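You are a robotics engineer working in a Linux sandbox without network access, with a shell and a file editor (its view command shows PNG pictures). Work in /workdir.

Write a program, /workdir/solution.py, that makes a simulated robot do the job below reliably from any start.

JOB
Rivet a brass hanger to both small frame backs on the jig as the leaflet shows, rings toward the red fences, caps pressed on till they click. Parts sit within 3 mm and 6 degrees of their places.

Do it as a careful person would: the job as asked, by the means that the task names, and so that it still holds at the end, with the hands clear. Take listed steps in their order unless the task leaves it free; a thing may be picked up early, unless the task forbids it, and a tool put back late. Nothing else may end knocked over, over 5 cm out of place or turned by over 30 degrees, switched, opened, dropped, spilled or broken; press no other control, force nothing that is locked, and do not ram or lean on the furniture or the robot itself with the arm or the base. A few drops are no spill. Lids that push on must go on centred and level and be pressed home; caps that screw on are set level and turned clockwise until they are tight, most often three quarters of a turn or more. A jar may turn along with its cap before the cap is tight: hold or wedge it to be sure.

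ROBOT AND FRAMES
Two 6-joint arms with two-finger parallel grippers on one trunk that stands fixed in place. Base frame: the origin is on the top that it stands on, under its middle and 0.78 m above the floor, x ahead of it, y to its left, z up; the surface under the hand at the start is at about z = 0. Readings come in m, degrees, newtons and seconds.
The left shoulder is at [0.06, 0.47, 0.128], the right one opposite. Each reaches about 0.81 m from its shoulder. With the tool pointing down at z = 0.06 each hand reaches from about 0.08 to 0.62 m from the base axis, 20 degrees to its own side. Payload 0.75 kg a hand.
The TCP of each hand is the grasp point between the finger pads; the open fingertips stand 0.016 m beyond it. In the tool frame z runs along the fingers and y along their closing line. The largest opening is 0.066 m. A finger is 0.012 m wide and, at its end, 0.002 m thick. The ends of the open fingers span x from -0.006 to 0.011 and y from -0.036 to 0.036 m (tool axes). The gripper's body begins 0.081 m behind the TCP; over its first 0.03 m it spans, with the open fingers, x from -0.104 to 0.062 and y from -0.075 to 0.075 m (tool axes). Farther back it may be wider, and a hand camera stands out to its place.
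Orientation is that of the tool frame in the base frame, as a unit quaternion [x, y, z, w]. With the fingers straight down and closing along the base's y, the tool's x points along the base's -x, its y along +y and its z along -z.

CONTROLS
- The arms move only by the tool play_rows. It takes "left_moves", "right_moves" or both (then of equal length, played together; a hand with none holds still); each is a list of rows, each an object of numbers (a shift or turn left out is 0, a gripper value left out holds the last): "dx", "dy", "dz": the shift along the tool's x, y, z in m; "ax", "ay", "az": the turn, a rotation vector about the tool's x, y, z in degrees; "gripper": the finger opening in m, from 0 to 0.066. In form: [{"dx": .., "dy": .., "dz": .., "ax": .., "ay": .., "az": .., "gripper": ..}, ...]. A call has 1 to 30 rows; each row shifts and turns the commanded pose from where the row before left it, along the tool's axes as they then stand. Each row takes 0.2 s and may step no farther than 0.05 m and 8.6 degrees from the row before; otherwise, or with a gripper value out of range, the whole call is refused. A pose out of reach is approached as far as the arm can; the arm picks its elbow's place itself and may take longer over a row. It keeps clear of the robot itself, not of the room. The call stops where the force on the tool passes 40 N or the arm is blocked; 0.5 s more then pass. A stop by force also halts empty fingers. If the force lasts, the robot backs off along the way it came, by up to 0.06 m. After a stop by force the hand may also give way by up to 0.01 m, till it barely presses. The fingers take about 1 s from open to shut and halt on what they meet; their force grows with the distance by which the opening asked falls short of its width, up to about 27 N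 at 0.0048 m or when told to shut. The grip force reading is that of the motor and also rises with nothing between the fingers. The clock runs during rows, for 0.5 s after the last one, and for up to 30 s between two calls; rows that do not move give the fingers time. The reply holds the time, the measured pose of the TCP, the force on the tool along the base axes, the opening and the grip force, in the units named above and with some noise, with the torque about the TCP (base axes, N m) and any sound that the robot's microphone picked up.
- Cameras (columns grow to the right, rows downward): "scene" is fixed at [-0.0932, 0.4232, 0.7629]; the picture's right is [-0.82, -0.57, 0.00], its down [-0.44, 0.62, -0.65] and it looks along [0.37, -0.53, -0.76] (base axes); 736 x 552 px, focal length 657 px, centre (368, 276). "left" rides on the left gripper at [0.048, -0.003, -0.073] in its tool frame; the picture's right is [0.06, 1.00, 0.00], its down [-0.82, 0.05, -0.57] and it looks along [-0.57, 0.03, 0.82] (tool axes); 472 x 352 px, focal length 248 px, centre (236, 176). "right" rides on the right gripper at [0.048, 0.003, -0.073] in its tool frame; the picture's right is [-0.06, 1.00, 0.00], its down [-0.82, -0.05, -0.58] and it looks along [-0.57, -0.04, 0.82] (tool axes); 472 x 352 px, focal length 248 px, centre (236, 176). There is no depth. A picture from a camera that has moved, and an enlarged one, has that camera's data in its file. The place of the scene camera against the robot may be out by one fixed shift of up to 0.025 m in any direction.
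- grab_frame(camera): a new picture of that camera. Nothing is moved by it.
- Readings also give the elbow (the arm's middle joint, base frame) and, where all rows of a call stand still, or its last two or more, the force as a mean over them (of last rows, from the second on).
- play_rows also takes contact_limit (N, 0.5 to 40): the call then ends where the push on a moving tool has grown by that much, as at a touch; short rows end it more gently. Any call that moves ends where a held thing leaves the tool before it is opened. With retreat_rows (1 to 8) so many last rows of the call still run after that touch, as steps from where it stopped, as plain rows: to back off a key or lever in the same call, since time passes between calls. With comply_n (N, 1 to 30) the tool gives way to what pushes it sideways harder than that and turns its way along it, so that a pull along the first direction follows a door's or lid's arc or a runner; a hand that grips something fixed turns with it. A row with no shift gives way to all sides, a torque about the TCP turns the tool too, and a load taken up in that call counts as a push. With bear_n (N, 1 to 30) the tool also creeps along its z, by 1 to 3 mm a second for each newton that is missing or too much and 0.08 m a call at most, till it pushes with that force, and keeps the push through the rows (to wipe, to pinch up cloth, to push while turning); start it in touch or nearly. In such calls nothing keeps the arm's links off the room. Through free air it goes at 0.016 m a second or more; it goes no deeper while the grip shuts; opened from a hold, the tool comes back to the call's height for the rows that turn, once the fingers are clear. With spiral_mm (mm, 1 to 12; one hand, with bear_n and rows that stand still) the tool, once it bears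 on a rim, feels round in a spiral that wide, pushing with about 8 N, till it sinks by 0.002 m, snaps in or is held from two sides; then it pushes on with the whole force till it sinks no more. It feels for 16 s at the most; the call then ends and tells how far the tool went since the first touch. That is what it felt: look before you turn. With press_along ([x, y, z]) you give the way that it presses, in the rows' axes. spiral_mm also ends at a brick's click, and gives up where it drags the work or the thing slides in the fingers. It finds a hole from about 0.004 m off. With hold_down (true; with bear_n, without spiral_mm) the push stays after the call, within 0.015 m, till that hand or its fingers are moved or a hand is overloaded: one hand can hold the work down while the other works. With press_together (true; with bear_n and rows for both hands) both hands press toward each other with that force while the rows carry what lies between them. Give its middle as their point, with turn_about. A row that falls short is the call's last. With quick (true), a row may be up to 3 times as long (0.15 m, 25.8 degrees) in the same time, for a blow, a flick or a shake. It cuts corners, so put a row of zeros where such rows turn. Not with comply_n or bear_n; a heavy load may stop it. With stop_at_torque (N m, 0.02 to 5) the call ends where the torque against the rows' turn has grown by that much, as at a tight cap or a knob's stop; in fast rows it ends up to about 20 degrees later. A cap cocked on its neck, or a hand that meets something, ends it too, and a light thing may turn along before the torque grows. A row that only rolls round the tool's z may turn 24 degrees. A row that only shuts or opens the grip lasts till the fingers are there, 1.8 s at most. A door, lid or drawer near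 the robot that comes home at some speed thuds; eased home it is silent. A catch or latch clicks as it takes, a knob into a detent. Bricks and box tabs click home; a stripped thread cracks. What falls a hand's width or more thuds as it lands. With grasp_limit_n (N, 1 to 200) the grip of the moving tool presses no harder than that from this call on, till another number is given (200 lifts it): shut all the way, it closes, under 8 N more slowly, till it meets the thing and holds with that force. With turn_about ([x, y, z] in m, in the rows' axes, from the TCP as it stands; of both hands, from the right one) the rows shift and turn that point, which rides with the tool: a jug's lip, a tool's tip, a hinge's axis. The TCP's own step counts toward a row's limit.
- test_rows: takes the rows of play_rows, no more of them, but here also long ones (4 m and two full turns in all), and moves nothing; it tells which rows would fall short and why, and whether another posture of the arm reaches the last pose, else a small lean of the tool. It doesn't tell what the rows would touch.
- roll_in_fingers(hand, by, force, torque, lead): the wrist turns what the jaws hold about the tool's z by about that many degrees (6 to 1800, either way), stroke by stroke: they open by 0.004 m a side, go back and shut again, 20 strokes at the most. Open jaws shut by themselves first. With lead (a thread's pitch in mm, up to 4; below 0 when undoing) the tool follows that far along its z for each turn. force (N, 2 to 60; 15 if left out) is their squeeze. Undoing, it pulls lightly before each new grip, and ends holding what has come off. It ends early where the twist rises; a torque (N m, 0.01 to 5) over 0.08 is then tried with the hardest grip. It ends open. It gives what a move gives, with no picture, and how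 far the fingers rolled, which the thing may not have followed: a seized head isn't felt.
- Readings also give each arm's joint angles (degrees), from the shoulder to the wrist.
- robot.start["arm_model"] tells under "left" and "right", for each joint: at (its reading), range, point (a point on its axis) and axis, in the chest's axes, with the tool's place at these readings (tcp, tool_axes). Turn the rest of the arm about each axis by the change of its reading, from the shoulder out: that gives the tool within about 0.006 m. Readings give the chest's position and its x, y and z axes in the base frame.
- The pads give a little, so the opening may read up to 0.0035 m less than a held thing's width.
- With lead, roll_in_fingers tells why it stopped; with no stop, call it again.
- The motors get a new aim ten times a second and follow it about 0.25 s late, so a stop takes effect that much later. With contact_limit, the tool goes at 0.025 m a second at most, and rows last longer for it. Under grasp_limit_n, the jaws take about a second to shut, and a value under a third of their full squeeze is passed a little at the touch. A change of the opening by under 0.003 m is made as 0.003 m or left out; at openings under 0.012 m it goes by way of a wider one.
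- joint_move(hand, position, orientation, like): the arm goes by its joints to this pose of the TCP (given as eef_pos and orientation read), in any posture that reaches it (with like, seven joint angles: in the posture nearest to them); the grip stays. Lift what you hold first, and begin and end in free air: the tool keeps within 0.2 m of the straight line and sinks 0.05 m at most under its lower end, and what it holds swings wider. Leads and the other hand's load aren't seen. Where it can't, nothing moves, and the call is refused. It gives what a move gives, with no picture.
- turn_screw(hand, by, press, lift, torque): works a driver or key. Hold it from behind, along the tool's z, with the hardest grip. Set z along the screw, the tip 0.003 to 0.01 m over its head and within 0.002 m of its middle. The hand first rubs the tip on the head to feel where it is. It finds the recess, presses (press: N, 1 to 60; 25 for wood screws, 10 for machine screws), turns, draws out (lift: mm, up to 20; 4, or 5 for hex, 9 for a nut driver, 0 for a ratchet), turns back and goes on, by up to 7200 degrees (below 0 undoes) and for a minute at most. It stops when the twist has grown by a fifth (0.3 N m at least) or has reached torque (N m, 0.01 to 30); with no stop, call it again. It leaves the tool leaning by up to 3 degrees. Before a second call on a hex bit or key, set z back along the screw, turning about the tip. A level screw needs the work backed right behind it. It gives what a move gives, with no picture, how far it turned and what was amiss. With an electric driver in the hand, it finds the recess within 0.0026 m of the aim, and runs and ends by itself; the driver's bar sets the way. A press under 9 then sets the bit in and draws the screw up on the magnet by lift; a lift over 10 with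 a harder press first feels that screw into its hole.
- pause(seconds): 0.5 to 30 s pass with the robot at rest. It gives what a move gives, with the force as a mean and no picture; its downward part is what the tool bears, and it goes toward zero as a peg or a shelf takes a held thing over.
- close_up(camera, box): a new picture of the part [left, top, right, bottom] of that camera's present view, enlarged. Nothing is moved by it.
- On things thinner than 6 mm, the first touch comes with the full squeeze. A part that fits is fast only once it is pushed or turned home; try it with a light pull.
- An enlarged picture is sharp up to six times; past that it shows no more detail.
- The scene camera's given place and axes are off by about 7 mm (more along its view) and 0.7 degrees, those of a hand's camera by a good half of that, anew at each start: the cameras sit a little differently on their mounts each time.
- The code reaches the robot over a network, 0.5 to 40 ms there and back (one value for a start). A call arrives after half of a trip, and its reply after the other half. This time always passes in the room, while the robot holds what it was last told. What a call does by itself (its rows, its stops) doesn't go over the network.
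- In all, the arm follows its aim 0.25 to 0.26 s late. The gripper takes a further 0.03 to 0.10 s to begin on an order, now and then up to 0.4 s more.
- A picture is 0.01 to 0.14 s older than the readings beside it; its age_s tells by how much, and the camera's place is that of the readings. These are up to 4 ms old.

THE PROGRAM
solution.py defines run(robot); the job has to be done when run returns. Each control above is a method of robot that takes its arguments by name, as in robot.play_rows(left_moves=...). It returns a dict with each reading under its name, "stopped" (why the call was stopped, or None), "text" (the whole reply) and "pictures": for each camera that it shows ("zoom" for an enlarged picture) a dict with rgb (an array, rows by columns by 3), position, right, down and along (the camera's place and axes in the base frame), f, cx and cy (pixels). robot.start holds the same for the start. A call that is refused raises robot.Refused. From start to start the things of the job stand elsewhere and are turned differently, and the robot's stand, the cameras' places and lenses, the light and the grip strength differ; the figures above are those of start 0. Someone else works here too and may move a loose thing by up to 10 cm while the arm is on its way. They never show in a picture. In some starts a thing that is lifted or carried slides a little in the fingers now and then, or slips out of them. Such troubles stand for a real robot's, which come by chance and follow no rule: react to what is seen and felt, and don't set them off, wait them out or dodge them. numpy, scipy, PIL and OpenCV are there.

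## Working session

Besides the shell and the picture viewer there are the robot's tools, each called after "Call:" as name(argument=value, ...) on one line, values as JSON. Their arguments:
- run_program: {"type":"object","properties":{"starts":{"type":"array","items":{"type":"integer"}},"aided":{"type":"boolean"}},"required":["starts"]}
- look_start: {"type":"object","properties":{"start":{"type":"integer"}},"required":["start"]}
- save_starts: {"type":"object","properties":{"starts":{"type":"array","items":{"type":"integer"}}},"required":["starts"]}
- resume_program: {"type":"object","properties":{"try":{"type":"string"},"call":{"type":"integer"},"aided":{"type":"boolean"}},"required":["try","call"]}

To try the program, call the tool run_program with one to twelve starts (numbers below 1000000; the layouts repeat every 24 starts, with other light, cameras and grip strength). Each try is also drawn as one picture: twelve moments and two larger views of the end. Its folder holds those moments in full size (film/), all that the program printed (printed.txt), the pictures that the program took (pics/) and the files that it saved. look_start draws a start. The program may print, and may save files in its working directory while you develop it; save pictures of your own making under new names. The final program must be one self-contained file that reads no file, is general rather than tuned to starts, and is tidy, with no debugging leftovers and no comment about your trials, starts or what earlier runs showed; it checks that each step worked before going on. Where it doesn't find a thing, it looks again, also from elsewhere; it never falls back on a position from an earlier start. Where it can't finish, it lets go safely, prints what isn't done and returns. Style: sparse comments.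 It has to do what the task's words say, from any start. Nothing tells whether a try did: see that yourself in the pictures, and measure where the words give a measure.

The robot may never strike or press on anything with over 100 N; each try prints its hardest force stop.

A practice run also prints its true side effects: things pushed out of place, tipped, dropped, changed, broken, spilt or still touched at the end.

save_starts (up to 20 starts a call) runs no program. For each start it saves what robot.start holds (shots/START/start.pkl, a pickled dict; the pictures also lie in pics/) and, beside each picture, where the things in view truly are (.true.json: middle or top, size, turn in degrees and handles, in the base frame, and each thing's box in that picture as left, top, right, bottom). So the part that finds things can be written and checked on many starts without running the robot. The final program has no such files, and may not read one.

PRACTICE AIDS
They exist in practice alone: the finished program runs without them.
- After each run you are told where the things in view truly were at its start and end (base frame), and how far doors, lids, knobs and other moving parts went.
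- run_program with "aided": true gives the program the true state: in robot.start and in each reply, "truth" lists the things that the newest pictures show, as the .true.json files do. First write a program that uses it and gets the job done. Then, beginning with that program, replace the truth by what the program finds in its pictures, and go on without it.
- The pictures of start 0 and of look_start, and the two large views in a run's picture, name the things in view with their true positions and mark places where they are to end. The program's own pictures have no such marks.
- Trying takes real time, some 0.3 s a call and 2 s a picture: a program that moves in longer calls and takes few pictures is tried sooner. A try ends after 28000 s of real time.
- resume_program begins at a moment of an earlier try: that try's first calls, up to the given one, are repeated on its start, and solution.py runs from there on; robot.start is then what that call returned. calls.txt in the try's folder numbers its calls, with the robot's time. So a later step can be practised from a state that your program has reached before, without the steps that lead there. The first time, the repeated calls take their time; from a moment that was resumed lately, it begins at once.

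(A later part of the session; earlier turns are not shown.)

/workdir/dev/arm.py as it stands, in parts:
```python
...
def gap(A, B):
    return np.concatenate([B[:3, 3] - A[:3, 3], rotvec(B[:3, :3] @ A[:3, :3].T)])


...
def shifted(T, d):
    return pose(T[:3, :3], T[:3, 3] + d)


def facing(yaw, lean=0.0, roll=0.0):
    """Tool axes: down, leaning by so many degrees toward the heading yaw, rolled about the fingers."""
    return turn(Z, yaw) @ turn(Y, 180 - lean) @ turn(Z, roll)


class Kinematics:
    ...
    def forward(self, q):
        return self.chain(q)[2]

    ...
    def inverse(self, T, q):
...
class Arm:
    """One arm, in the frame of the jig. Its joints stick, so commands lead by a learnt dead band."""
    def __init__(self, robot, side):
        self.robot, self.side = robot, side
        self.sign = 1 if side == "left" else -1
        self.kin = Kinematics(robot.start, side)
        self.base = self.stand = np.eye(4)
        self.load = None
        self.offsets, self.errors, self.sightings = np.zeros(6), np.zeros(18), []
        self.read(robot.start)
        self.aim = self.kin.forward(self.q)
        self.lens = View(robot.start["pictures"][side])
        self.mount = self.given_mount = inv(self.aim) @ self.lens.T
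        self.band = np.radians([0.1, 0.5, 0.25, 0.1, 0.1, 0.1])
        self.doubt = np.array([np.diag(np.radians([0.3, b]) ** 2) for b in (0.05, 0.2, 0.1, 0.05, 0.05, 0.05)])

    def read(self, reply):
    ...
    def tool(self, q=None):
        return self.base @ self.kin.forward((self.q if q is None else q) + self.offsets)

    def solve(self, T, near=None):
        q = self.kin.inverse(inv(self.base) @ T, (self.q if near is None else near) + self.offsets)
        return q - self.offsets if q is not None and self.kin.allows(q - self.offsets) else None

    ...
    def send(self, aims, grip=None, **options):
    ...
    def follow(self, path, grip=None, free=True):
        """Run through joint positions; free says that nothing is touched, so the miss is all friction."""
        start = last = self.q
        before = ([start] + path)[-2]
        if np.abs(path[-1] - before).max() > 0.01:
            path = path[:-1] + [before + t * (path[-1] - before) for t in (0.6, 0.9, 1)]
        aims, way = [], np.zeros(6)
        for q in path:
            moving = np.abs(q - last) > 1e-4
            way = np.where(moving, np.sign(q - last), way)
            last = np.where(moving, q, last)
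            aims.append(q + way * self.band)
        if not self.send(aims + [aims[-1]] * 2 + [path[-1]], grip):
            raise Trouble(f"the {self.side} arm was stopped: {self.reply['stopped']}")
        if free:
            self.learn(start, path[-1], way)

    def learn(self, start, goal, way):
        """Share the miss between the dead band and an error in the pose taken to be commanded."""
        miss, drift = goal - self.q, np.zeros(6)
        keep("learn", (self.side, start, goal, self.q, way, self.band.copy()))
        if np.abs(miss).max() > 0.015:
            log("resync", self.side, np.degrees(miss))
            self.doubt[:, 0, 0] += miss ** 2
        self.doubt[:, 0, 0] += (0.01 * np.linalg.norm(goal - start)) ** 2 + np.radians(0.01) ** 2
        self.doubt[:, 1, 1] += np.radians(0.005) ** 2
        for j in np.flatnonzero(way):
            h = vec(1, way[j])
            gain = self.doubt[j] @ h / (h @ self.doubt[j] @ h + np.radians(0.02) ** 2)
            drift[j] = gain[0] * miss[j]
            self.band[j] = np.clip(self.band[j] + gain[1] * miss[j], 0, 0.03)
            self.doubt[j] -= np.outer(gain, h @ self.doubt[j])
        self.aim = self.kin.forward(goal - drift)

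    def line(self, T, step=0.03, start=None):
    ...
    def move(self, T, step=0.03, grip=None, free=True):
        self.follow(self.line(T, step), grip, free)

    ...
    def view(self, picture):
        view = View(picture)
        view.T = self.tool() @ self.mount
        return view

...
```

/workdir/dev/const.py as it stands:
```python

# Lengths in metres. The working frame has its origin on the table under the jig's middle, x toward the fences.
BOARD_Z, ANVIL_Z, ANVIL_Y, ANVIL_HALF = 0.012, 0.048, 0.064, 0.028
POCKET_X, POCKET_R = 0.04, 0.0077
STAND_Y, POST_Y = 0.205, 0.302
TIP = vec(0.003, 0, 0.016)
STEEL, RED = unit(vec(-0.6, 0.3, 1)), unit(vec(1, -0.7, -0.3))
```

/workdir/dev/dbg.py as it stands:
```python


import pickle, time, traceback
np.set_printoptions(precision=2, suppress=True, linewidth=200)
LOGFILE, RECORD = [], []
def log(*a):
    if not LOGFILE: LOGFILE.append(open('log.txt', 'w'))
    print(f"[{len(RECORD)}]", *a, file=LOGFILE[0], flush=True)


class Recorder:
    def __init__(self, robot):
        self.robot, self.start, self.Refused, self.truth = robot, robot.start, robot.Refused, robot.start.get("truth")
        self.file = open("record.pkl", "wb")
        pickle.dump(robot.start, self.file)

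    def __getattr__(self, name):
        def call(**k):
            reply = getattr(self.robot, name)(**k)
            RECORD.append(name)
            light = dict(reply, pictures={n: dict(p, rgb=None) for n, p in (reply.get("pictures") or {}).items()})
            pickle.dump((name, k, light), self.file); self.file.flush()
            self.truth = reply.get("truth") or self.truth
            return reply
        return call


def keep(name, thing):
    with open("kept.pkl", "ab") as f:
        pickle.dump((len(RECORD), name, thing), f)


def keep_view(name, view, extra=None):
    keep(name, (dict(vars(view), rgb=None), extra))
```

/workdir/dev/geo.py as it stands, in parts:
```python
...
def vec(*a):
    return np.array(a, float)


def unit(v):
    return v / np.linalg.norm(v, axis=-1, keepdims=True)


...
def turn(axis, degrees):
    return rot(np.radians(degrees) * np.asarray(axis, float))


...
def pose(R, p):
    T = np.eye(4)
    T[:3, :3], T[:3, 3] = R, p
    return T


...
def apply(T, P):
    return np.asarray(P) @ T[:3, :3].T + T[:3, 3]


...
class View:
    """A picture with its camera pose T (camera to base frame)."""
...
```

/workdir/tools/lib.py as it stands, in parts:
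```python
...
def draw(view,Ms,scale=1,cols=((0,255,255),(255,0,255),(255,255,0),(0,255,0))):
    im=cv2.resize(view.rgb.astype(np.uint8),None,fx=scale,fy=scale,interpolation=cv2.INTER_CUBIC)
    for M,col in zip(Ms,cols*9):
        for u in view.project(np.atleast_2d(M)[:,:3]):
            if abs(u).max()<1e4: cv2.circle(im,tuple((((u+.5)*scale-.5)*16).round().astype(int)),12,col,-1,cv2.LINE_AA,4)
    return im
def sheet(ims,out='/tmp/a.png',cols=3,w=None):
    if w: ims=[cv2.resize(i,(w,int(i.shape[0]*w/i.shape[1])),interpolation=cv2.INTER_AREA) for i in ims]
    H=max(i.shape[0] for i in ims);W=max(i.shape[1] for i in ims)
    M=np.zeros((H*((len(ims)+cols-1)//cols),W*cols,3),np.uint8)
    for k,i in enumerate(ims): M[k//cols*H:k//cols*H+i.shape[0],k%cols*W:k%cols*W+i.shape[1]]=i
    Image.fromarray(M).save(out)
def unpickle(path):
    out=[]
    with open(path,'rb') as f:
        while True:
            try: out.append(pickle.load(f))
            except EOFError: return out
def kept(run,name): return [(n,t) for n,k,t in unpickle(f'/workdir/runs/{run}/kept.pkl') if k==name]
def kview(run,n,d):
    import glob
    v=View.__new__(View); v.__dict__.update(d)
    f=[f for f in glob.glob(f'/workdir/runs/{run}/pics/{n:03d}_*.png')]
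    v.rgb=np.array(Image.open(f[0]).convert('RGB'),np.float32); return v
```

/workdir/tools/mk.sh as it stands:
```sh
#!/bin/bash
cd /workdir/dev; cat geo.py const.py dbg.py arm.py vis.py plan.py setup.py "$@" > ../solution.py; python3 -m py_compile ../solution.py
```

```bash
cd /workdir; cat > /tmp/t3.py <<'E'
exec(open('/workdir/tools/lib.py').read())
R=unpickle('runs/010_start0/record.pkl')
class Rb: start=R[0]
arm=Arm(Rb,'right')
arm.read(R[1][2]); q0=arm.q; T0=arm.tool()
for n in list(range(2,74,1)):
    arm.read(R[n][2]); 
    if n%2==0 or n in(9,27,33): print(n,np.degrees(arm.q-q0),gap(T0,arm.tool())[:3]*1e3,np.degrees(gap(T0,arm.tool())[3:]),R[n][2]['right_force'])
print(R[5][1], R[5][2]['right_eef_pos'],R[5][2]['right_orientation'],R[5][2]['right_joint angles'])
E
python3 /tmp/t3.py
```

```text
2 [-0.   -0.01 -0.    0.    0.01  0.  ] [0.  0.  0.1] [ 0.01 -0.    0.  ] [1.5, 1.5, -1.6]
4 [-0.   -0.03  0.    0.02  0.02  0.05] [-0.09 -0.    0.19] [ 0.02  0.01 -0.06] [2.6, 4.3, -0.6]
6 [-0.01 -0.03  0.01  0.02  0.02  0.05] [-0.09 -0.1   0.19] [ 0.01  0.02 -0.06] [4.2, 3.8, -0.5]
8 [ 0.   -0.06  0.03  0.02  0.02  0.05] [-0.19 -0.11  0.3 ] [ 0.02  0.01 -0.06] [1.8, 2.9, -0.6]
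9 [ 0.   -0.07  0.03  0.02  0.02  0.05] [-0.19 -0.11  0.4 ] [ 0.03  0.01 -0.06] [2.7, 3.7, -0.1]
10 [-0.01 -0.06  0.04  0.06  0.42  0.05] [-1.09 -1.2   0.3 ] [-0.28  0.28 -0.07] [-1.2, -0.6, -1.2]
12 [-0.01 -0.08  0.03  0.06  0.44  0.05] [-1.09 -1.2   0.5 ] [-0.27  0.27 -0.07] [-0.4, 0.7, -0.9]
14 [-0.01 -0.09  0.    0.05  0.44  0.05] [-1.   -1.11  0.69] [-0.25  0.25 -0.07] [2.3, 1.5, -0.1]
16 [-0.02 -0.11  0.02  0.08  0.42  0.03] [-0.99 -1.1   0.8 ] [-0.21  0.26 -0.08] [0.5, 1.5, 0.4]
18 [ 0.04 -0.11  0.    0.06  0.38  0.07] [-1.18 -0.71  0.8 ] [-0.18  0.22 -0.05] [-1.5, -0.7, -0.9]
20 [ 0.04 -0.11 -0.03  0.06  0.39  0.07] [-1.09 -0.62  1.  ] [-0.16  0.2  -0.05] [-1.3, -0.4, -1.5]
22 [ 0.03 -0.12 -0.07  0.06  0.41  0.07] [-0.99 -0.52  1.21] [-0.14  0.18 -0.05] [-1.7, -2.3, -1.8]
24 [-0.   -0.17 -0.07  0.08  0.4   0.04] [-0.79 -0.6   1.61] [-0.09  0.16 -0.07] [-1.6, -0.3, -0.7]
26 [-0.   -0.17 -0.1   0.08  0.41  0.04] [-0.7  -0.51  1.8 ] [-0.06  0.14 -0.07] [0.5, -0.5, 0.7]
27 [-0.03 -0.17 -0.08  0.06 -0.31  0.03] [1.   1.2  1.71] [ 0.48 -0.29 -0.08] [2.4, 3.5, 0.9]
28 [-0.03 -0.17 -0.08  0.06 -0.31  0.03] [1.   1.2  1.71] [ 0.48 -0.29 -0.08] [3.1, 4.1, 0.5]
30 [-0.03 -0.18 -0.05  0.06 -0.31  0.03] [0.91 1.11 1.61] [ 0.46 -0.28 -0.08] [2.0, 2.5, 0.8]
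32 [-0.03 -0.19 -0.03  0.06 -0.3   0.03] [0.81 1.02 1.61] [ 0.45 -0.27 -0.08] [0.6, 1.1, -1.2]
33 [-0.03 -0.17 -0.06  0.1  -0.22 -0.08] [0.61 1.01 1.61] [ 0.42 -0.2   0.02] [0.6, 0.1, -0.4]
34 [-0.04 -0.19 -0.03  0.15 -0.25 -0.1 ] [0.59 1.   1.61] [ 0.46 -0.18  0.  ] [0.7, 1.3, -0.3]
36 [-0.02 -0.22 -0.   -0.03 -0.09 -0.01] [0.5  0.21 1.7 ] [ 0.24 -0.22 -0.01] [0.5, 1.6, -0.8]
38 [-0.01 -0.22 -0.   -0.06 -0.06  0.  ] [0.4  0.1  1.69] [ 0.19 -0.21  0.  ] [1.9, 1.4, -0.6]
40 [-0.01 -0.23 -0.   -0.01  0.04 -0.  ] [ 0.1  -0.1   1.79] [ 0.15 -0.13 -0.  ] [0.2, 1.0, -1.1]
42 [-0.   -0.25  0.02 -0.01  0.03  0.  ] [-0.  -0.1  1.8] [ 0.15 -0.13  0.  ] [0.8, 0.3, -0.5]
44 [-0.   -0.26  0.02 -0.01  0.03  0.  ] [-0.  -0.1  1.9] [ 0.16 -0.14  0.  ] [-0.4, 0.0, -0.5]
46 [ 0.03 -0.22 -0.05  0.    0.06  0.02] [-0.11  0.27  1.91] [ 0.17 -0.12  0.02] [1.5, -0.5, -0.7]
48 [ 0.03 -0.22 -0.05  0.    0.06  0.02] [-0.11  0.27  1.91] [ 0.17 -0.12  0.02] [-0.1, 0.1, -0.7]
50 [ 0.05 -0.24 -0.04 -0.01  0.07  0.03] [-0.22  0.28  2.01] [ 0.16 -0.13  0.03] [0.8, 0.2, -0.2]
52 [ 0.05 -0.25 -0.05 -0.01  0.08  0.03] [-0.22  0.28  2.1 ] [ 0.16 -0.14  0.03] [0.5, -0.2, -0.4]
54 [ 0.06 -0.25 -0.04 -0.01  0.08  0.03] [-0.32  0.28  2.1 ] [ 0.16 -0.13  0.03] [0.3, 0.9, -1.2]
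56 [ 0.04 -0.26 -0.04  0.03  0.09  0.02] [-0.32  0.29  2.2 ] [ 0.19 -0.1   0.02] [0.1, 1.0, 0.2]
58 [ 0.05 -0.27 -0.03  0.04  0.09  0.02] [-0.42  0.29  2.2 ] [ 0.19 -0.1   0.02] [0.6, 2.0, 0.1]
60 [ 0.04 -0.28 -0.02  0.04  0.1   0.02] [-0.41  0.19  2.2 ] [ 0.18 -0.09  0.02] [2.3, 1.4, -0.1]
62 [ 0.03 -0.29 -0.01  0.05  0.11 -0.04] [-0.41  0.09  2.3 ] [ 0.18 -0.08  0.06] [-2.0, 0.0, -1.2]
64 [ 0.02 -0.28 -0.05  0.07  0.16 -0.05] [-0.4   0.08  2.4 ] [ 0.17 -0.05  0.05] [-1.0, -0.3, -1.0]
66 [ 0.03 -0.31 -0.02  0.07  0.18 -0.05] [-0.59 -0.01  2.5 ] [ 0.16 -0.04  0.05] [-0.5, -1.0, -0.8]
68 [ 0.04 -0.32 -0.04  0.07  0.19 -0.04] [-0.59  0.08  2.6 ] [ 0.18 -0.05  0.06] [1.1, 1.3, -0.6]
70 [ 0.04 -0.33 -0.02  0.07  0.2  -0.04] [-0.69 -0.01  2.6 ] [ 0.16 -0.04  0.06] [1.1, 1.0, 0.5]
72 [ 0.02 -0.32 -0.03  0.11  0.22 -0.06] [-0.7  -0.01  2.59] [0.17 0.   0.04] [2.1, 1.6, 0.0]
{'right_moves': [{'dx': 8.484e-05, 'dy': -0.00011066, 'dz': -8e-08, 'ax': 0.03174508, 'ay': 0.02433617, 'az': -2.413e-05}]} [0.3248, -0.1239, 0.0975] [0.001, 1.0, -0.001, -0.002] [52.5, 18.7, 0.0, 90.0, 0.1, 71.6, 52.5]
```

```bash
cd /workdir; cat > dev/x2.py <<'E'


def run(robot):
    robot = Recorder(robot)
    left, arm = Arm(robot, "left"), Arm(robot, "right")
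    arm.move(pose(facing(0), (0.325, -0.124, 0.1)))
    c = arm.kin.inverse(arm.aim, arm.q)
    q0 = arm.q.copy()
    for j, d, k, w in ((4, 0.06, 5, 4), (3, 0.06, 5, 4), (0, 0.06, 5, 4), (4, 0.06, 1, 0.5), (2, 0.12, 5, 4), (1, 0.24, 5, 4)):
        out = []
        c0 = c[j]
        for s in [1] * 7 + [-1] * 11 + [1] * 6:
            c = c + np.radians(d) * s * np.eye(6)[j]
            arm.send([c + np.radians(w) * np.eye(6)[k], c])
            out.append(np.degrees(np.r_[c[j] - c0, arm.q - q0]))
        log(j); log(np.array(out).T[[0, j + 1]])
E
tools/mk.sh x2.py
```

```text
(no output)
```

Call:
run_program(starts=[0])

```text
start 0: the program ran to its end; ended at 137 s after 145 calls; force stops 0; side effects: none; picture: runs/011_start0/film.png
truly, at the start (base frame, m): press rivet middle [0.117, 0.177, 0.005], turned 89.0 degrees; small frame back middle [0.285, 0.145, 0.05], turned -90.0 degrees; brass hanger middle [0.284, 0.242, 0.027], turned -90.0 degrees; press rivet middle [0.184, -0.428, 0.005], turned 1.0 degrees; small frame back middle [0.285, -0.265, 0.05], turned 90.0 degrees; brass hanger middle [0.283, -0.362, 0.027], turned -90.0 degrees; rivet cap middle [0.355, 0.085, 0.017], turned -70.0 degrees; rivet cap middle [0.384, -0.259, 0.017], turned 86.0 degrees; riveting jig middle [0.285, -0.06, 0.035], turned -90.0 degrees; riveting board middle [0.285, -0.06, 0.024], turned -90.0 degrees; riveting leaflet middle [0.54, -0.16, 0.133], turned -90.0 degrees; mortar crumb middle [0.437, 0.209, -0.004], turned -90.0 degrees; rubber stamp middle [0.21, 0.34, 0.039], turned -75.0 degrees; tile shard middle [0.391, 0.403, -0.004], turned -90.0 degrees; mortar lump middle [0.445, 0.409, -0.002], turned -90.0 degrees; tile shard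 middle [0.512, 0.117, -0.004], turned -90.0 degrees
truly, at the end (base frame, m): press rivet middle [0.117, 0.177, 0.005], turned 89.0 degrees; small frame back middle [0.285, 0.145, 0.05], turned -90.0 degrees; brass hanger middle [0.284, 0.242, 0.027], turned -90.0 degrees; press rivet middle [0.184, -0.428, 0.005], turned 1.0 degrees; small frame back middle [0.285, -0.265, 0.05], turned 90.0 degrees; brass hanger middle [0.283, -0.362, 0.027], turned -90.0 degrees; riveting jig middle [0.285, -0.06, 0.035], turned -90.0 degrees; riveting board middle [0.285, -0.06, 0.024], turned -90.0 degrees; riveting leaflet middle [0.54, -0.16, 0.133], turned -90.0 degrees; mortar crumb middle [0.437, 0.209, -0.004], turned -90.0 degrees; rubber stamp middle [0.21, 0.34, 0.039], turned -75.0 degrees; tile shard middle [0.391, 0.403, -0.004], turned -90.0 degrees; mortar lump middle [0.445, 0.409, -0.002], turned -90.0 degrees; tile shard middle [0.512, 0.117, -0.004], turned -90.0 degrees; mortar lump middle [0.397, 0.474, 0.004], turned -90.0 degrees; mortar lump middle [0.538, 0.439, 0.011], turned -90.0 degrees
```

```bash
cd /workdir; cat runs/011_start0/log.txt
```

```text
[25] 4
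[25] [[ 0.06  0.12  0.18  0.24  0.3   0.36  0.42  0.36  0.3   0.24  0.18  0.12  0.06  0.   -0.06 -0.12 -0.18 -0.24 -0.18 -0.12 -0.06  0.    0.06  0.12]
 [ 0.03  0.04 -0.01 -0.02 -0.01 -0.01  0.3   0.33  0.3   0.31  0.01 -0.08 -0.14 -0.13 -0.13 -0.12 -0.12 -0.16 -0.19 -0.21 -0.2  -0.2  -0.23 -0.3 ]]
[49] 3
[49] [[ 0.06  0.12  0.18  0.24  0.3   0.36  0.42  0.36  0.3   0.24  0.18  0.12  0.06  0.   -0.06 -0.12 -0.18 -0.24 -0.18 -0.12 -0.06  0.    0.06  0.12]
 [-0.2  -0.19 -0.18  0.22  0.22  0.23  0.22  0.25  0.26  0.11  0.12 -0.07 -0.06 -0.07 -0.07 -0.05 -0.46 -0.44 -0.46 -0.45 -0.39 -0.38 -0.35 -0.15]]
[73] 0
[73] [[ 0.06  0.12  0.18  0.24  0.3   0.36  0.42  0.36  0.3   0.24  0.18  0.12  0.06  0.   -0.06 -0.12 -0.18 -0.24 -0.18 -0.12 -0.06  0.    0.06  0.12]
 [ 0.02  0.15  0.17  0.15  0.18  0.3   0.31  0.33  0.33  0.33  0.32  0.29  0.23  0.1   0.06 -0.07 -0.06 -0.07 -0.07 -0.08 -0.09 -0.05 -0.07  0.21]]
[97] 4
[97] [[ 0.06  0.12  0.18  0.24  0.3   0.36  0.42  0.36  0.3   0.24  0.18  0.12  0.06  0.   -0.06 -0.12 -0.18 -0.24 -0.18 -0.12 -0.06  0.    0.06  0.12]
 [ 0.09  0.06  0.27  0.2   0.09  0.41  0.3   0.3   0.3   0.41  0.06 -0.09 -0.08 -0.08  0.   -0.   -0.35 -0.44 -0.44 -0.33 -0.02 -0.08  0.21  0.1 ]]
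[121] 2
[121] [[ 0.12  0.24  0.36  0.48  0.6   0.72  0.84  0.72  0.6   0.48  0.36  0.24  0.12  0.   -0.12 -0.24 -0.36 -0.48 -0.36 -0.24 -0.12  0.    0.12  0.24]
 [ 0.17  0.2   0.39  0.42  0.51  0.91  1.04  0.99  0.99  0.97  0.95  0.89  0.69  0.45  0.39  0.08  0.05  0.04  0.    0.01 -0.01 -0.02  0.05  0.09]]
[145] 1
[145] [[ 0.24  0.48  0.72  0.96  1.2   1.44  1.68  1.44  1.2   0.96  0.72  0.48  0.24  0.   -0.24 -0.48 -0.72 -0.96 -0.72 -0.48 -0.24  0.    0.24  0.48]
 [-0.5  -0.46 -0.28  0.01  0.12  0.49  0.7   0.71  0.71  0.7   0.69  0.68  0.62  0.43  0.39  0.06 -0.21 -0.44 -0.56 -0.6  -0.59 -0.59 -0.58 -0.43]]
```

```bash
cd /workdir; cat > dev/x2.py <<'E'


def run(robot):
    robot = Recorder(robot)
    left, arm = Arm(robot, "left"), Arm(robot, "right")
    arm.move(pose(facing(0), (0.325, -0.124, 0.1)))
    c = arm.kin.inverse(arm.aim, arm.q)
    T0 = arm.tool()
    for d, hop in (((0, 0, 0), (0, 0, 0.015)), ((0.0002, 0, 0), (0, 0, 0.015)), ((0, 0.0002, 0), (0, 0, 0.015)), ((0.0002, 0, 0), (0.006, 0.006, 0.015)), ((0, 0.0002, 0), (0.006, 0.006, 0.015))):
        out = []
        C = C0 = arm.kin.forward(c)
        for s in [1] * 7 + [-1] * 7:
            C = shifted(C, s * np.array(d))
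            h = arm.kin.inverse(shifted(C, hop), c)
            arm.send([h, h, arm.kin.inverse(C, c)] + [arm.kin.inverse(C, c)] * 2)
            out.append(np.r_[gap(C0, C)[:2].sum(), gap(T0, arm.tool())[:3]] * 1e3)
        log(d, hop); log(np.array(out).T)
E
tools/mk.sh x2.py
```

```text
(no output)
```

Call:
run_program(starts=[0])

```text
start 0: the program ran to its end; ended at 109 s after 71 calls; force stops 0; side effects: none; picture: runs/012_start0/film.png
truly, at the start (base frame, m): press rivet middle [0.117, 0.177, 0.005], turned 89.0 degrees; small frame back middle [0.285, 0.145, 0.05], turned -90.0 degrees; brass hanger middle [0.284, 0.242, 0.027], turned -90.0 degrees; press rivet middle [0.184, -0.428, 0.005], turned 1.0 degrees; small frame back middle [0.285, -0.265, 0.05], turned 90.0 degrees; brass hanger middle [0.283, -0.362, 0.027], turned -90.0 degrees; rivet cap middle [0.355, 0.085, 0.017], turned -70.0 degrees; rivet cap middle [0.384, -0.259, 0.017], turned 86.0 degrees; riveting jig middle [0.285, -0.06, 0.035], turned -90.0 degrees; riveting board middle [0.285, -0.06, 0.024], turned -90.0 degrees; riveting leaflet middle [0.54, -0.16, 0.133], turned -90.0 degrees; mortar crumb middle [0.437, 0.209, -0.004], turned -90.0 degrees; rubber stamp middle [0.21, 0.34, 0.039], turned -75.0 degrees; tile shard middle [0.391, 0.403, -0.004], turned -90.0 degrees; mortar lump middle [0.445, 0.409, -0.002], turned -90.0 degrees; tile shard middle [0.512, 0.117, -0.004], turned -90.0 degrees
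truly, at the end (base frame, m): press rivet middle [0.117, 0.177, 0.005], turned 89.0 degrees; small frame back middle [0.285, 0.145, 0.05], turned -90.0 degrees; brass hanger middle [0.284, 0.242, 0.027], turned -90.0 degrees; press rivet middle [0.184, -0.428, 0.005], turned 1.0 degrees; small frame back middle [0.285, -0.265, 0.05], turned 90.0 degrees; brass hanger middle [0.283, -0.362, 0.027], turned -90.0 degrees; riveting jig middle [0.285, -0.06, 0.035], turned -90.0 degrees; riveting board middle [0.285, -0.06, 0.024], turned -90.0 degrees; riveting leaflet middle [0.54, -0.16, 0.133], turned -90.0 degrees; mortar crumb middle [0.437, 0.209, -0.004], turned -90.0 degrees; rubber stamp middle [0.21, 0.34, 0.039], turned -75.0 degrees; tile shard middle [0.391, 0.403, -0.004], turned -90.0 degrees; mortar lump middle [0.445, 0.409, -0.002], turned -90.0 degrees; tile shard middle [0.512, 0.117, -0.004], turned -90.0 degrees; mortar lump middle [0.397, 0.474, 0.004], turned -90.0 degrees; mortar lump middle [0.538, 0.439, 0.011], turned -90.0 degrees
```

```bash
cd /workdir; cat runs/012_start0/log.txt
```

```text
[15] (0, 0, 0) (0, 0, 0.015)
[15] [[0.   0.   0.   0.   0.   0.   0.   0.   0.   0.   0.   0.   0.   0.  ]
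 [0.79 0.7  0.68 0.47 0.98 0.89 1.1  0.8  0.27 0.99 1.08 0.78 0.89 0.99]
 [1.11 1.02 0.9  0.67 1.11 1.   1.52 1.12 0.57 1.3  1.3  0.81 1.29 1.3 ]
 [4.41 4.41 4.61 4.1  5.01 5.   5.9  5.19 4.09 5.31 6.21 5.01 5.81 5.91]]
[29] (0.0002, 0, 0) (0, 0, 0.015)
[29] [[0.2  0.4  0.6  0.8  1.   1.2  1.4  1.2  1.   0.8  0.6  0.4  0.2  0.  ]
 [1.28 1.39 1.3  1.1  1.29 1.89 1.8  1.29 1.5  0.8  1.6  1.19 0.88 1.18]
 [1.5  1.7  1.49 1.2  1.19 1.78 1.69 1.19 1.39 0.69 1.5  1.09 0.78 1.38]
 [6.61 6.6  6.1  6.11 6.2  7.19 7.29 6.2  6.39 5.2  6.81 5.7  5.41 6.41]]
[43] (0, 0.0002, 0) (0, 0, 0.015)
[43] [[0.2  0.4  0.6  0.8  1.   1.2  1.4  1.2  1.   0.8  0.6  0.4  0.2  0.  ]
 [0.99 1.4  1.49 1.5  1.5  1.78 1.68 1.4  1.39 0.9  1.39 1.1  0.79 0.88]
 [1.29 1.89 1.69 1.7  1.79 2.09 1.89 1.81 1.89 1.42 2.09 1.71 1.1  1.19]
 [6.12 6.71 7.21 6.91 7.42 7.91 7.41 7.41 7.2  6.51 7.5  7.01 6.4  6.49]]
[57] (0.0002, 0, 0) (0.006, 0.006, 0.015)
[57] [[0.2  0.4  0.6  0.8  1.   1.2  1.4  1.2  1.   0.8  0.6  0.4  0.2  0.  ]
 [1.28 1.39 1.3  1.09 2.19 2.29 1.9  1.79 1.79 1.41 1.8  1.39 1.69 1.88]
 [1.3  1.29 1.1  1.2  1.48 1.48 1.09 0.88 0.98 0.5  0.89 0.28 0.87 1.17]
 [4.8  4.7  4.61 3.31 4.81 4.81 3.89 3.29 3.8  2.5  3.5  2.78 3.2  3.69]]
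[71] (0, 0.0002, 0) (0.006, 0.006, 0.015)
[71] [[0.2  0.4  0.6  0.8  1.   1.2  1.4  1.2  1.   0.8  0.6  0.4  0.2  0.  ]
 [1.8  1.69 1.79 2.39 2.39 2.19 1.99 1.7  1.2  0.98 1.08 0.89 0.98 1.2 ]
 [1.09 1.07 1.28 2.09 2.09 1.98 2.48 2.28 1.78 1.58 1.67 1.49 1.58 1.6 ]
 [3.39 3.   3.8  5.2  4.5  3.99 4.5  3.7  2.7  2.59 2.79 2.79 2.89 3.69]]
```

```bash
cd /workdir; python3 - <<'E'
a=open('/workdir/dev/arm.py').read()
a=a.replace("(0.01 * np.linalg.norm(goal - start)) ** 2 + np.radians(0.01) ** 2","(0.01 * np.linalg.norm(goal - start)) ** 2 + np.radians(0.05) ** 2")
a=a.replace("h + np.radians(0.02) ** 2)","h + np.radians(0.08) ** 2)")
a=a.replace("aims + [aims[-1]] * 2 + [path[-1]], grip)","aims + [aims[-1]] * 2 + [path[-1] if self.centre else aims[-1]], grip)")
a=a.replace("        if np.abs(path[-1] - before).max() > 0.01:","        if np.abs(path[-1] - before).max() > 0.03:")
a=a.replace("        self.aim = self.kin.forward(goal - drift)\n","        self.aim = self.kin.forward(self.kin.inverse(self.aim, goal) - drift)\n")
a=a.replace("        self.load = None\n","        self.load, self.centre = None, True\n")
open('/workdir/dev/arm.py','w').write(a)
E
cat > dev/x2.py <<'E'


def run(robot):
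    robot = Recorder(robot)
    left, arm = Arm(robot, "left"), Arm(robot, "right")
    log(robot.grab_frame(camera="left").keys())
    T = pose(facing(0), (0.325, -0.124, 0.1))
    arm.move(T)
    rng = np.random.default_rng(1)
    for centre, up, tilt in ((True, 0.004, 0.7), (False, 0.004, 0.7), (True, 0.008, 1.5), (False, 0.008, 1.5)):
        arm.centre = centre
        out, drops = [], []
        for k in range(5):
            G = shifted(T, rng.normal(size=3) * 0.001)
            R = turn(unit(vec(1, 1, 1)), tilt * 1.7) @ G[:3, :3]
            H = pose(R, apply(G, TIP) + up * Z - R @ TIP)
            for i in range(4):
                arm.follow([arm.solve(H)] * 2 + [arm.solve(G)])
                out.append((apply(arm.tool(), TIP) - apply(G, TIP)) * 1e3)
            A = arm.tool()
            arm.move(shifted(A, -0.003 * Z), step=0.0015)
            drops.append((apply(arm.tool(), TIP) - apply(A, TIP)) * 1e3)
        out = np.array(out)
        log(centre, up, "rms", np.sqrt((out ** 2).mean(0)), "band", np.degrees(arm.band)); log(out.T); log(np.array(drops).T)
E
tools/mk.sh x2.py
```

```text
(no output)
```

Call:
run_program(starts=[0])

```text
start 0: the program ran to its end; ended at 192 s after 102 calls; force stops 0; side effects: none; picture: runs/013_start0/film.png
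truly, at the start (base frame, m): press rivet middle [0.117, 0.177, 0.005], turned 89.0 degrees; small frame back middle [0.285, 0.145, 0.05], turned -90.0 degrees; brass hanger middle [0.284, 0.242, 0.027], turned -90.0 degrees; press rivet middle [0.184, -0.428, 0.005], turned 1.0 degrees; small frame back middle [0.285, -0.265, 0.05], turned 90.0 degrees; brass hanger middle [0.283, -0.362, 0.027], turned -90.0 degrees; rivet cap middle [0.355, 0.085, 0.017], turned -70.0 degrees; rivet cap middle [0.384, -0.259, 0.017], turned 86.0 degrees; riveting jig middle [0.285, -0.06, 0.035], turned -90.0 degrees; riveting board middle [0.285, -0.06, 0.024], turned -90.0 degrees; riveting leaflet middle [0.54, -0.16, 0.133], turned -90.0 degrees; mortar crumb middle [0.437, 0.209, -0.004], turned -90.0 degrees; rubber stamp middle [0.21, 0.34, 0.039], turned -75.0 degrees; tile shard middle [0.391, 0.403, -0.004], turned -90.0 degrees; mortar lump middle [0.445, 0.409, -0.002], turned -90.0 degrees; tile shard middle [0.512, 0.117, -0.004], turned -90.0 degrees
truly, at the end (base frame, m): press rivet middle [0.117, 0.177, 0.005], turned 89.0 degrees; small frame back middle [0.285, 0.145, 0.05], turned -90.0 degrees; brass hanger middle [0.284, 0.242, 0.027], turned -90.0 degrees; press rivet middle [0.184, -0.428, 0.005], turned 1.0 degrees; small frame back middle [0.285, -0.265, 0.05], turned 90.0 degrees; brass hanger middle [0.283, -0.362, 0.027], turned -90.0 degrees; riveting jig middle [0.285, -0.06, 0.035], turned -90.0 degrees; riveting board middle [0.285, -0.06, 0.024], turned -90.0 degrees; riveting leaflet middle [0.54, -0.16, 0.133], turned -90.0 degrees; mortar crumb middle [0.437, 0.209, -0.004], turned -90.0 degrees; rubber stamp middle [0.21, 0.34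, 0.039], turned -75.0 degrees; tile shard middle [0.391, 0.403, -0.004], turned -90.0 degrees; mortar lump middle [0.445, 0.409, -0.002], turned -90.0 degrees; tile shard middle [0.512, 0.117, -0.004], turned -90.0 degrees; mortar lump middle [0.397, 0.474, 0.004], turned -90.0 degrees; mortar lump middle [0.538, 0.439, 0.011], turned -90.0 degrees
```

```bash
cd /workdir; cat runs/013_start0/log.txt
```

```text
[1] dict_keys(['stopped', 'text', 'taken', 'pictures'])
[27] True 0.004 rms [0.64 0.65 1.03] band [0.11 0.66 0.25 0.09 0.1  0.12]
[27] [[-0.04  0.29 -0.04  0.74 -1.03 -0.62  0.74 -0.2   0.12 -0.66 -0.07  0.89  1.1  -1.03 -0.03 -0.06  0.44 -1.13 -0.27  0.59]
 [-0.76 -0.19 -1.23  0.47  0.48  0.9  -0.23 -0.1  -0.59 -0.74  0.42 -0.19  1.01 -0.89  0.14 -0.25  0.97 -0.99  0.27 -0.25]
 [ 0.77  1.45  1.67  1.47  0.07 -0.24  0.35  0.85 -0.37  0.24 -0.27  0.12 -1.24 -1.94  1.05  1.04 -0.22 -1.9  -0.41  1.08]]
[27] [[ 0.28  0.01  0.07  0.33 -0.09]
 [ 0.43  0.13  0.9   0.12  0.53]
 [-2.81 -3.1  -2.79 -2.5  -1.89]]
[52] False 0.004 rms [0.6  0.42 0.6 ] band [0.11 0.66 0.25 0.09 0.1  0.12]
[52] [[ 1.13  0.2  -1.42 -0.19 -0.15  0.49  0.25  0.81 -0.37  0.34 -0.09  0.77 -0.57  0.86  0.31 -0.39 -0.47 -0.68 -0.01 -0.18]
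 [ 0.32  0.13  0.25 -0.09 -0.5   0.16 -0.4  -0.38 -0.69  1.16 -0.05  0.39 -0.15 -0.19  0.51 -0.13 -0.36 -0.34 -0.23 -0.22]
 [ 0.7  -0.5   0.09 -1.41 -0.21  0.29 -0.    0.5  -0.62 -0.49 -1.19  1.19 -0.31 -0.53  0.17  0.18 -0.13 -0.02 -0.41  0.09]]
[52] [[-0.01 -0.1  -0.08  0.01  0.63]
 [-0.03  0.22 -0.2  -0.48  0.34]
 [-2.1  -2.99 -2.1  -3.21 -3.01]]
[77] True 0.008 rms [0.51 0.64 0.63] band [0.12 0.66 0.25 0.09 0.1  0.13]
[77] [[ 0.02  0.78  0.89  0.77 -0.04  0.36 -0.22 -0.02  0.23 -0.68 -0.28  0.54 -0.84  0.16  0.35 -0.44 -0.12 -0.6   0.44 -0.7 ]
 [ 0.3   0.72 -1.04 -0.59  0.54  0.6  -0.7  -0.2   0.04 -0.22  0.57  0.57 -1.11  0.27 -0.8   0.23 -1.21  0.3   0.28 -0.72]
 [-0.02 -0.73  1.27  0.99 -0.06  0.44 -0.36  0.14  0.43  0.83  0.24 -0.47  0.18 -1.03  0.79 -0.11  0.29  0.01  0.21 -1.18]]
[77] [[ 0.08  0.31 -0.17  0.5   0.42]
 [ 0.59  0.4  -0.35  0.5   0.55]
 [-2.5  -4.68 -3.1  -2.59 -2.01]]
[102] False 0.008 rms [0.44 0.44 0.47] band [0.12 0.66 0.25 0.09 0.1  0.13]
[102] [[ 0.94  0.11 -0.32  0.52 -0.33  0.47  0.17  0.55 -0.51 -0.07 -0.39 -0.22  0.54  0.39  0.35  0.46 -0.63  0.57  0.11 -0.05]
 [-0.42  0.11 -0.63  0.11 -0.12  0.28  0.69 -0.29 -0.23 -0.22  0.06 -0.4   0.21  0.9  -0.89 -0.07  0.22 -0.77 -0.1   0.28]
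 [ 0.11  0.21 -0.27 -1.5   0.59  0.15  0.59  0.09 -0.09 -0.29  0.41 -0.32  0.19  0.19 -0.02  0.19  0.23 -0.6   0.22 -0.6 ]]
[102] [[ 0.18  0.19 -0.06  0.03 -0.01]
 [ 0.6   0.29 -0.16  0.13  0.09]
 [-2.2  -3.69 -2.1  -2.49 -2.3 ]]
```

```bash
cd /workdir; cat > /tmp/t4.py <<'E'
exec(open('/workdir/tools/lib.py').read())
run='009_start0'
ims=[draw(kview(run,n,d),[]) for n,(d,e) in kept(run,'survey')]
sheet(ims,cols=4)
ims=[]
for n,(d,(o,P)) in kept(run,'part'):
    v=kview(run,n,d); ims.append(draw(v,[P])); print(n,o['name'],P,v.T[:3,3],v.f)
sheet(ims,'/tmp/b.png',cols=5,w=380)
E
python3 /tmp/t4.py
```

```text
Traceback (most recent call last):
  File "/tmp/t4.py", line 3, in <module>
    ims=[draw(kview(run,n,d),[]) for n,(d,e) in kept(run,'survey')]
              ~~~~~^^^^^^^^^
  File "<string>", line 33, in kview
IndexError: list index out of range
```

View /tmp/a.png

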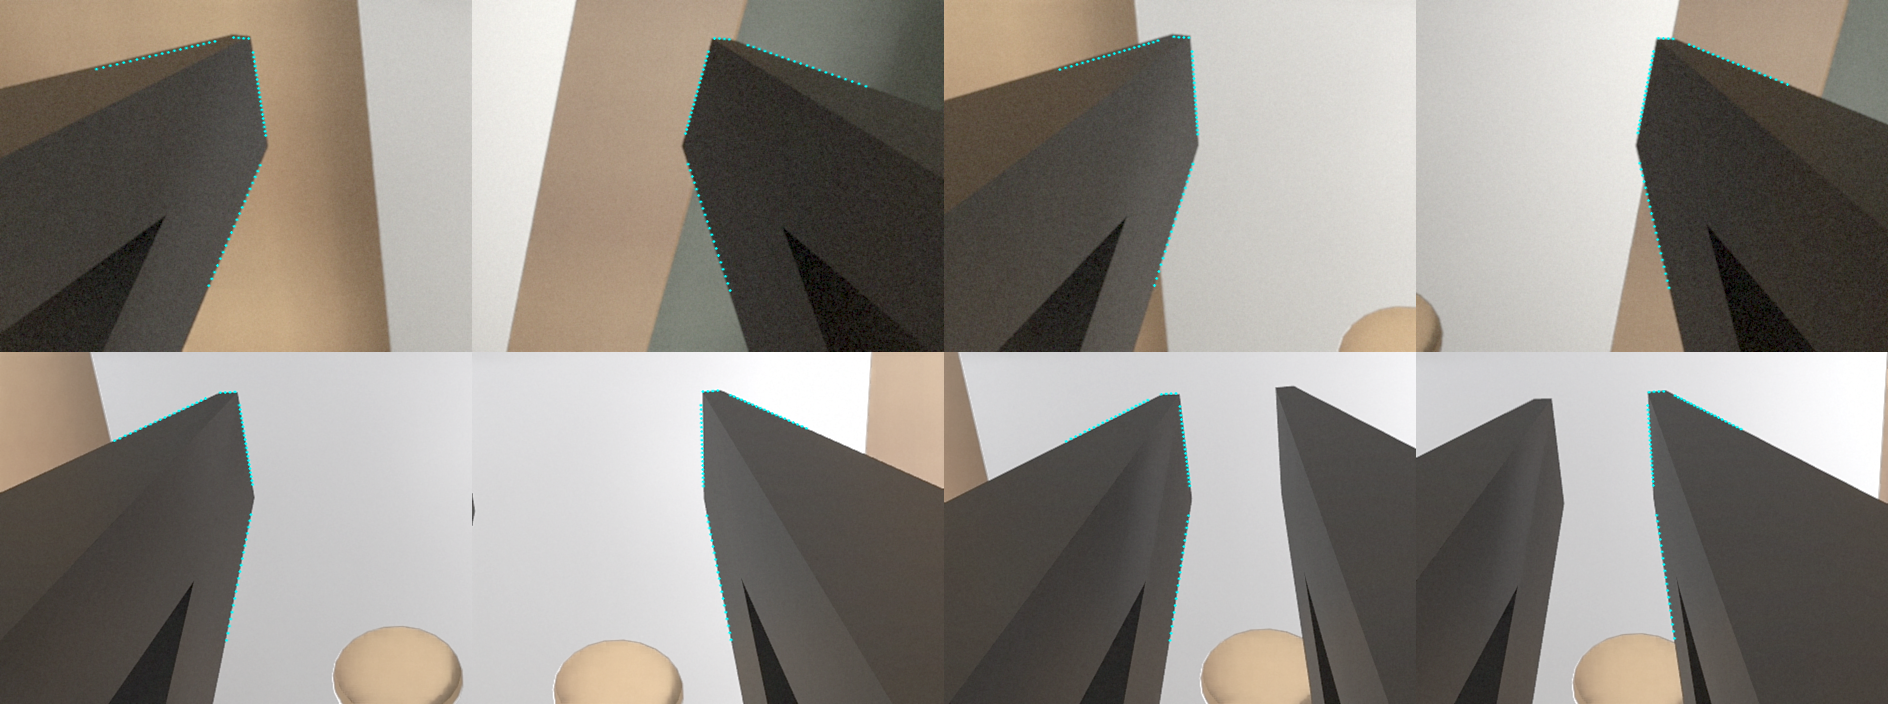

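View /tmp/b.png

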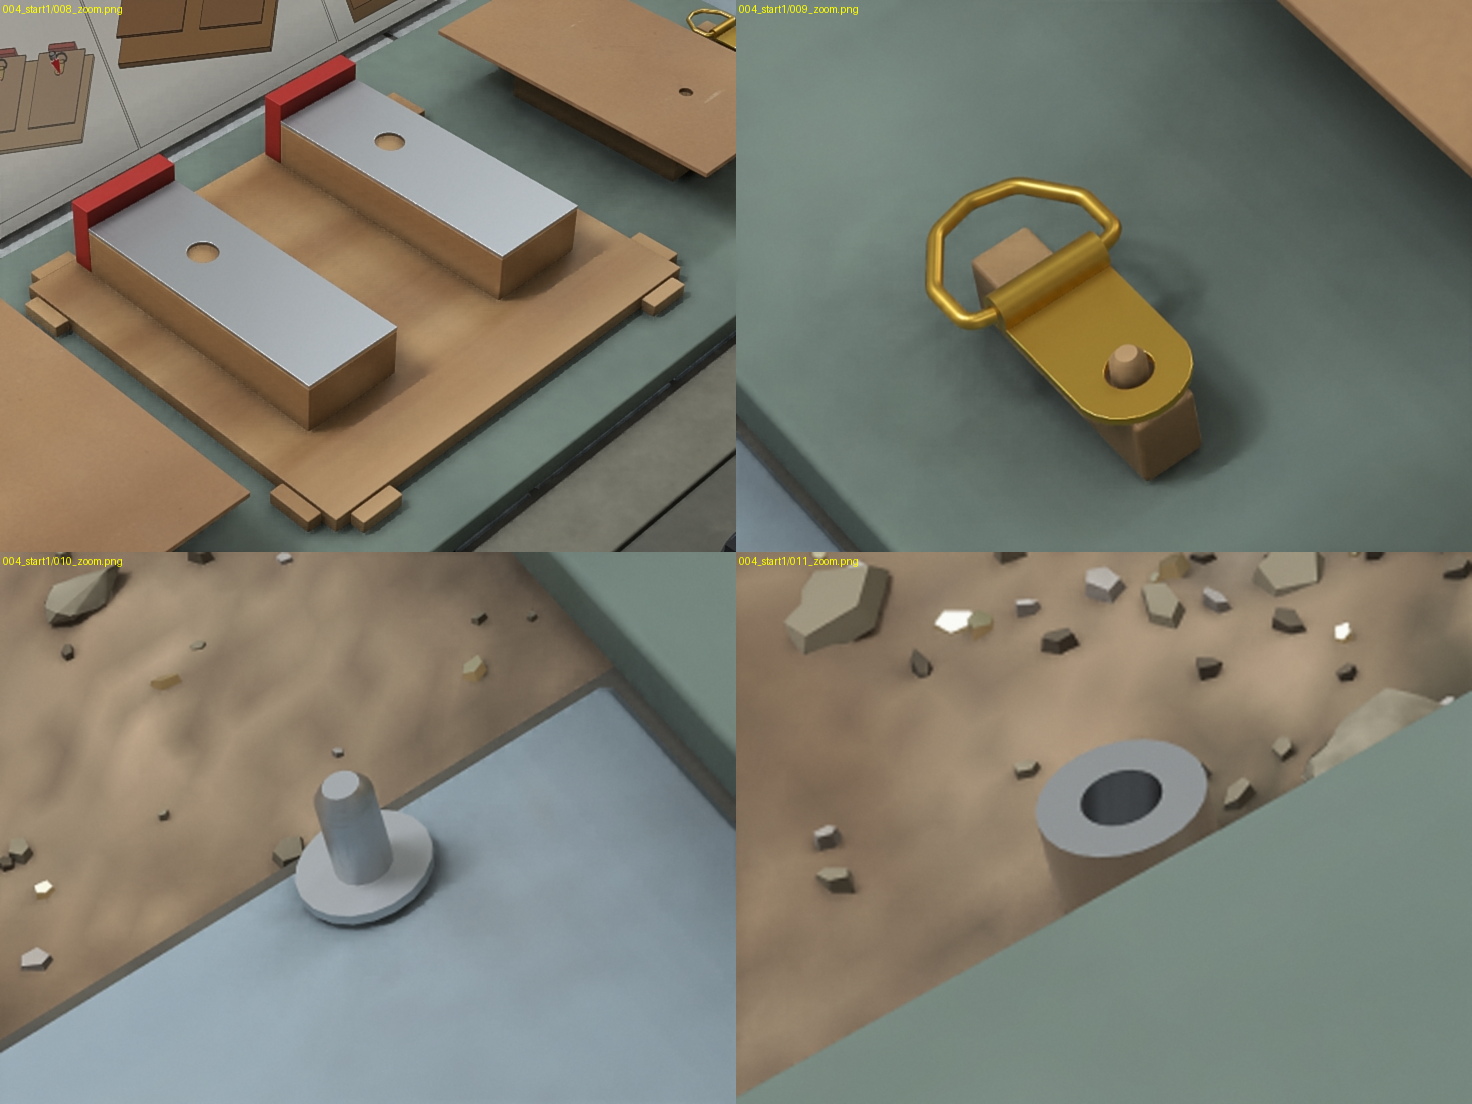

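```bash
cd /workdir; python3 - <<'E'
s=open('/workdir/tools/lib.py').read()
s=s[:s.index('def kview')]+'''_P={}
def picfile(run,n):
    import glob
    if run not in _P:
        R=unpickle(f'/workdir/runs/{run}/record.pkl')
        calls=[i for i in range(1,len(R)) if R[i][2].get('pictures')]
        files=[f for f in sorted(glob.glob(f'/workdir/runs/{run}/pics/*.png'),key=lambda f:int(f.split('/')[-1].split('_')[0])) if '/000_' not in f]
        if len(files)!=len(calls): print('mismatch',len(files),len(calls))
        _P[run]=dict(zip(calls,files))
    return _P[run][n]
def kview(run,n,d):
    v=View.__new__(View); v.__dict__.update(d)
    v.rgb=np.array(Image.open(picfile(run,n)).convert('RGB'),np.float32) if d['rgb'] is None else cv2.imdecode(d['rgb'],1).astype(np.float32); return v
'''
open('/workdir/tools/lib.py','w').write(s)
s=open('/workdir/dev/dbg.py').read().replace("dict(vars(view), rgb=None)","dict(vars(view), rgb=cv2.imencode('.png', view.rgb.astype(np.uint8))[1])")
open('/workdir/dev/dbg.py','w').write(s)
E
python3 /tmp/t4.py && python3 -c "
from PIL import Image
a,b=Image.open('/tmp/a.png'),Image.open('/tmp/b.png'); m=Image.new('RGB',(max(a.width,b.width),a.height+b.height)); m.paste(a,(0,0)); m.paste(b,(0,a.height)); m.save('/tmp/a.png')"
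```

```text
48 brass hanger [-0.    0.3   0.03] [-0.16  0.11  0.29] 1480.5
49 brass hanger [-0.   -0.3   0.03] [-0.16  0.11  0.29] 1480.5
50 rivet cap [0.07 0.15 0.02] [-0.16  0.11  0.29] 1480.5
53 press rivet [-0.17  0.24  0.01] [-0.16  0.3   0.29] 1480.5
54 brass hanger [-0.    0.3   0.03] [-0.16  0.3   0.29] 1480.5
55 rivet cap [0.07 0.15 0.02] [-0.16  0.3   0.29] 1480.5
58 brass hanger [-0.    0.3   0.03] [0.03 0.36 0.29] 1480.5
59 rivet cap [0.07 0.15 0.02] [0.03 0.36 0.29] 1482.6
62 rivet cap [0.07 0.15 0.02] [0.06 0.2  0.29] 1480.5
126 brass hanger [-0.    0.3   0.03] [-0.16 -0.11  0.29] 1480.5
127 brass hanger [-0.   -0.3   0.03] [-0.16 -0.11  0.29] 1480.5
128 rivet cap [0.07 0.15 0.02] [-0.16 -0.11  0.29] 1480.5
131 brass hanger [-0.   -0.3   0.03] [ 0.03 -0.36  0.29] 1480.5
132 rivet cap [ 0.1  -0.2   0.02] [ 0.03 -0.36  0.29] 1482.6
135 rivet cap [ 0.1  -0.2   0.02] [ 0.06 -0.21  0.29] 1480.5
138 rivet cap [0.07 0.15 0.02] [ 0.06 -0.04  0.29] 1480.5
```

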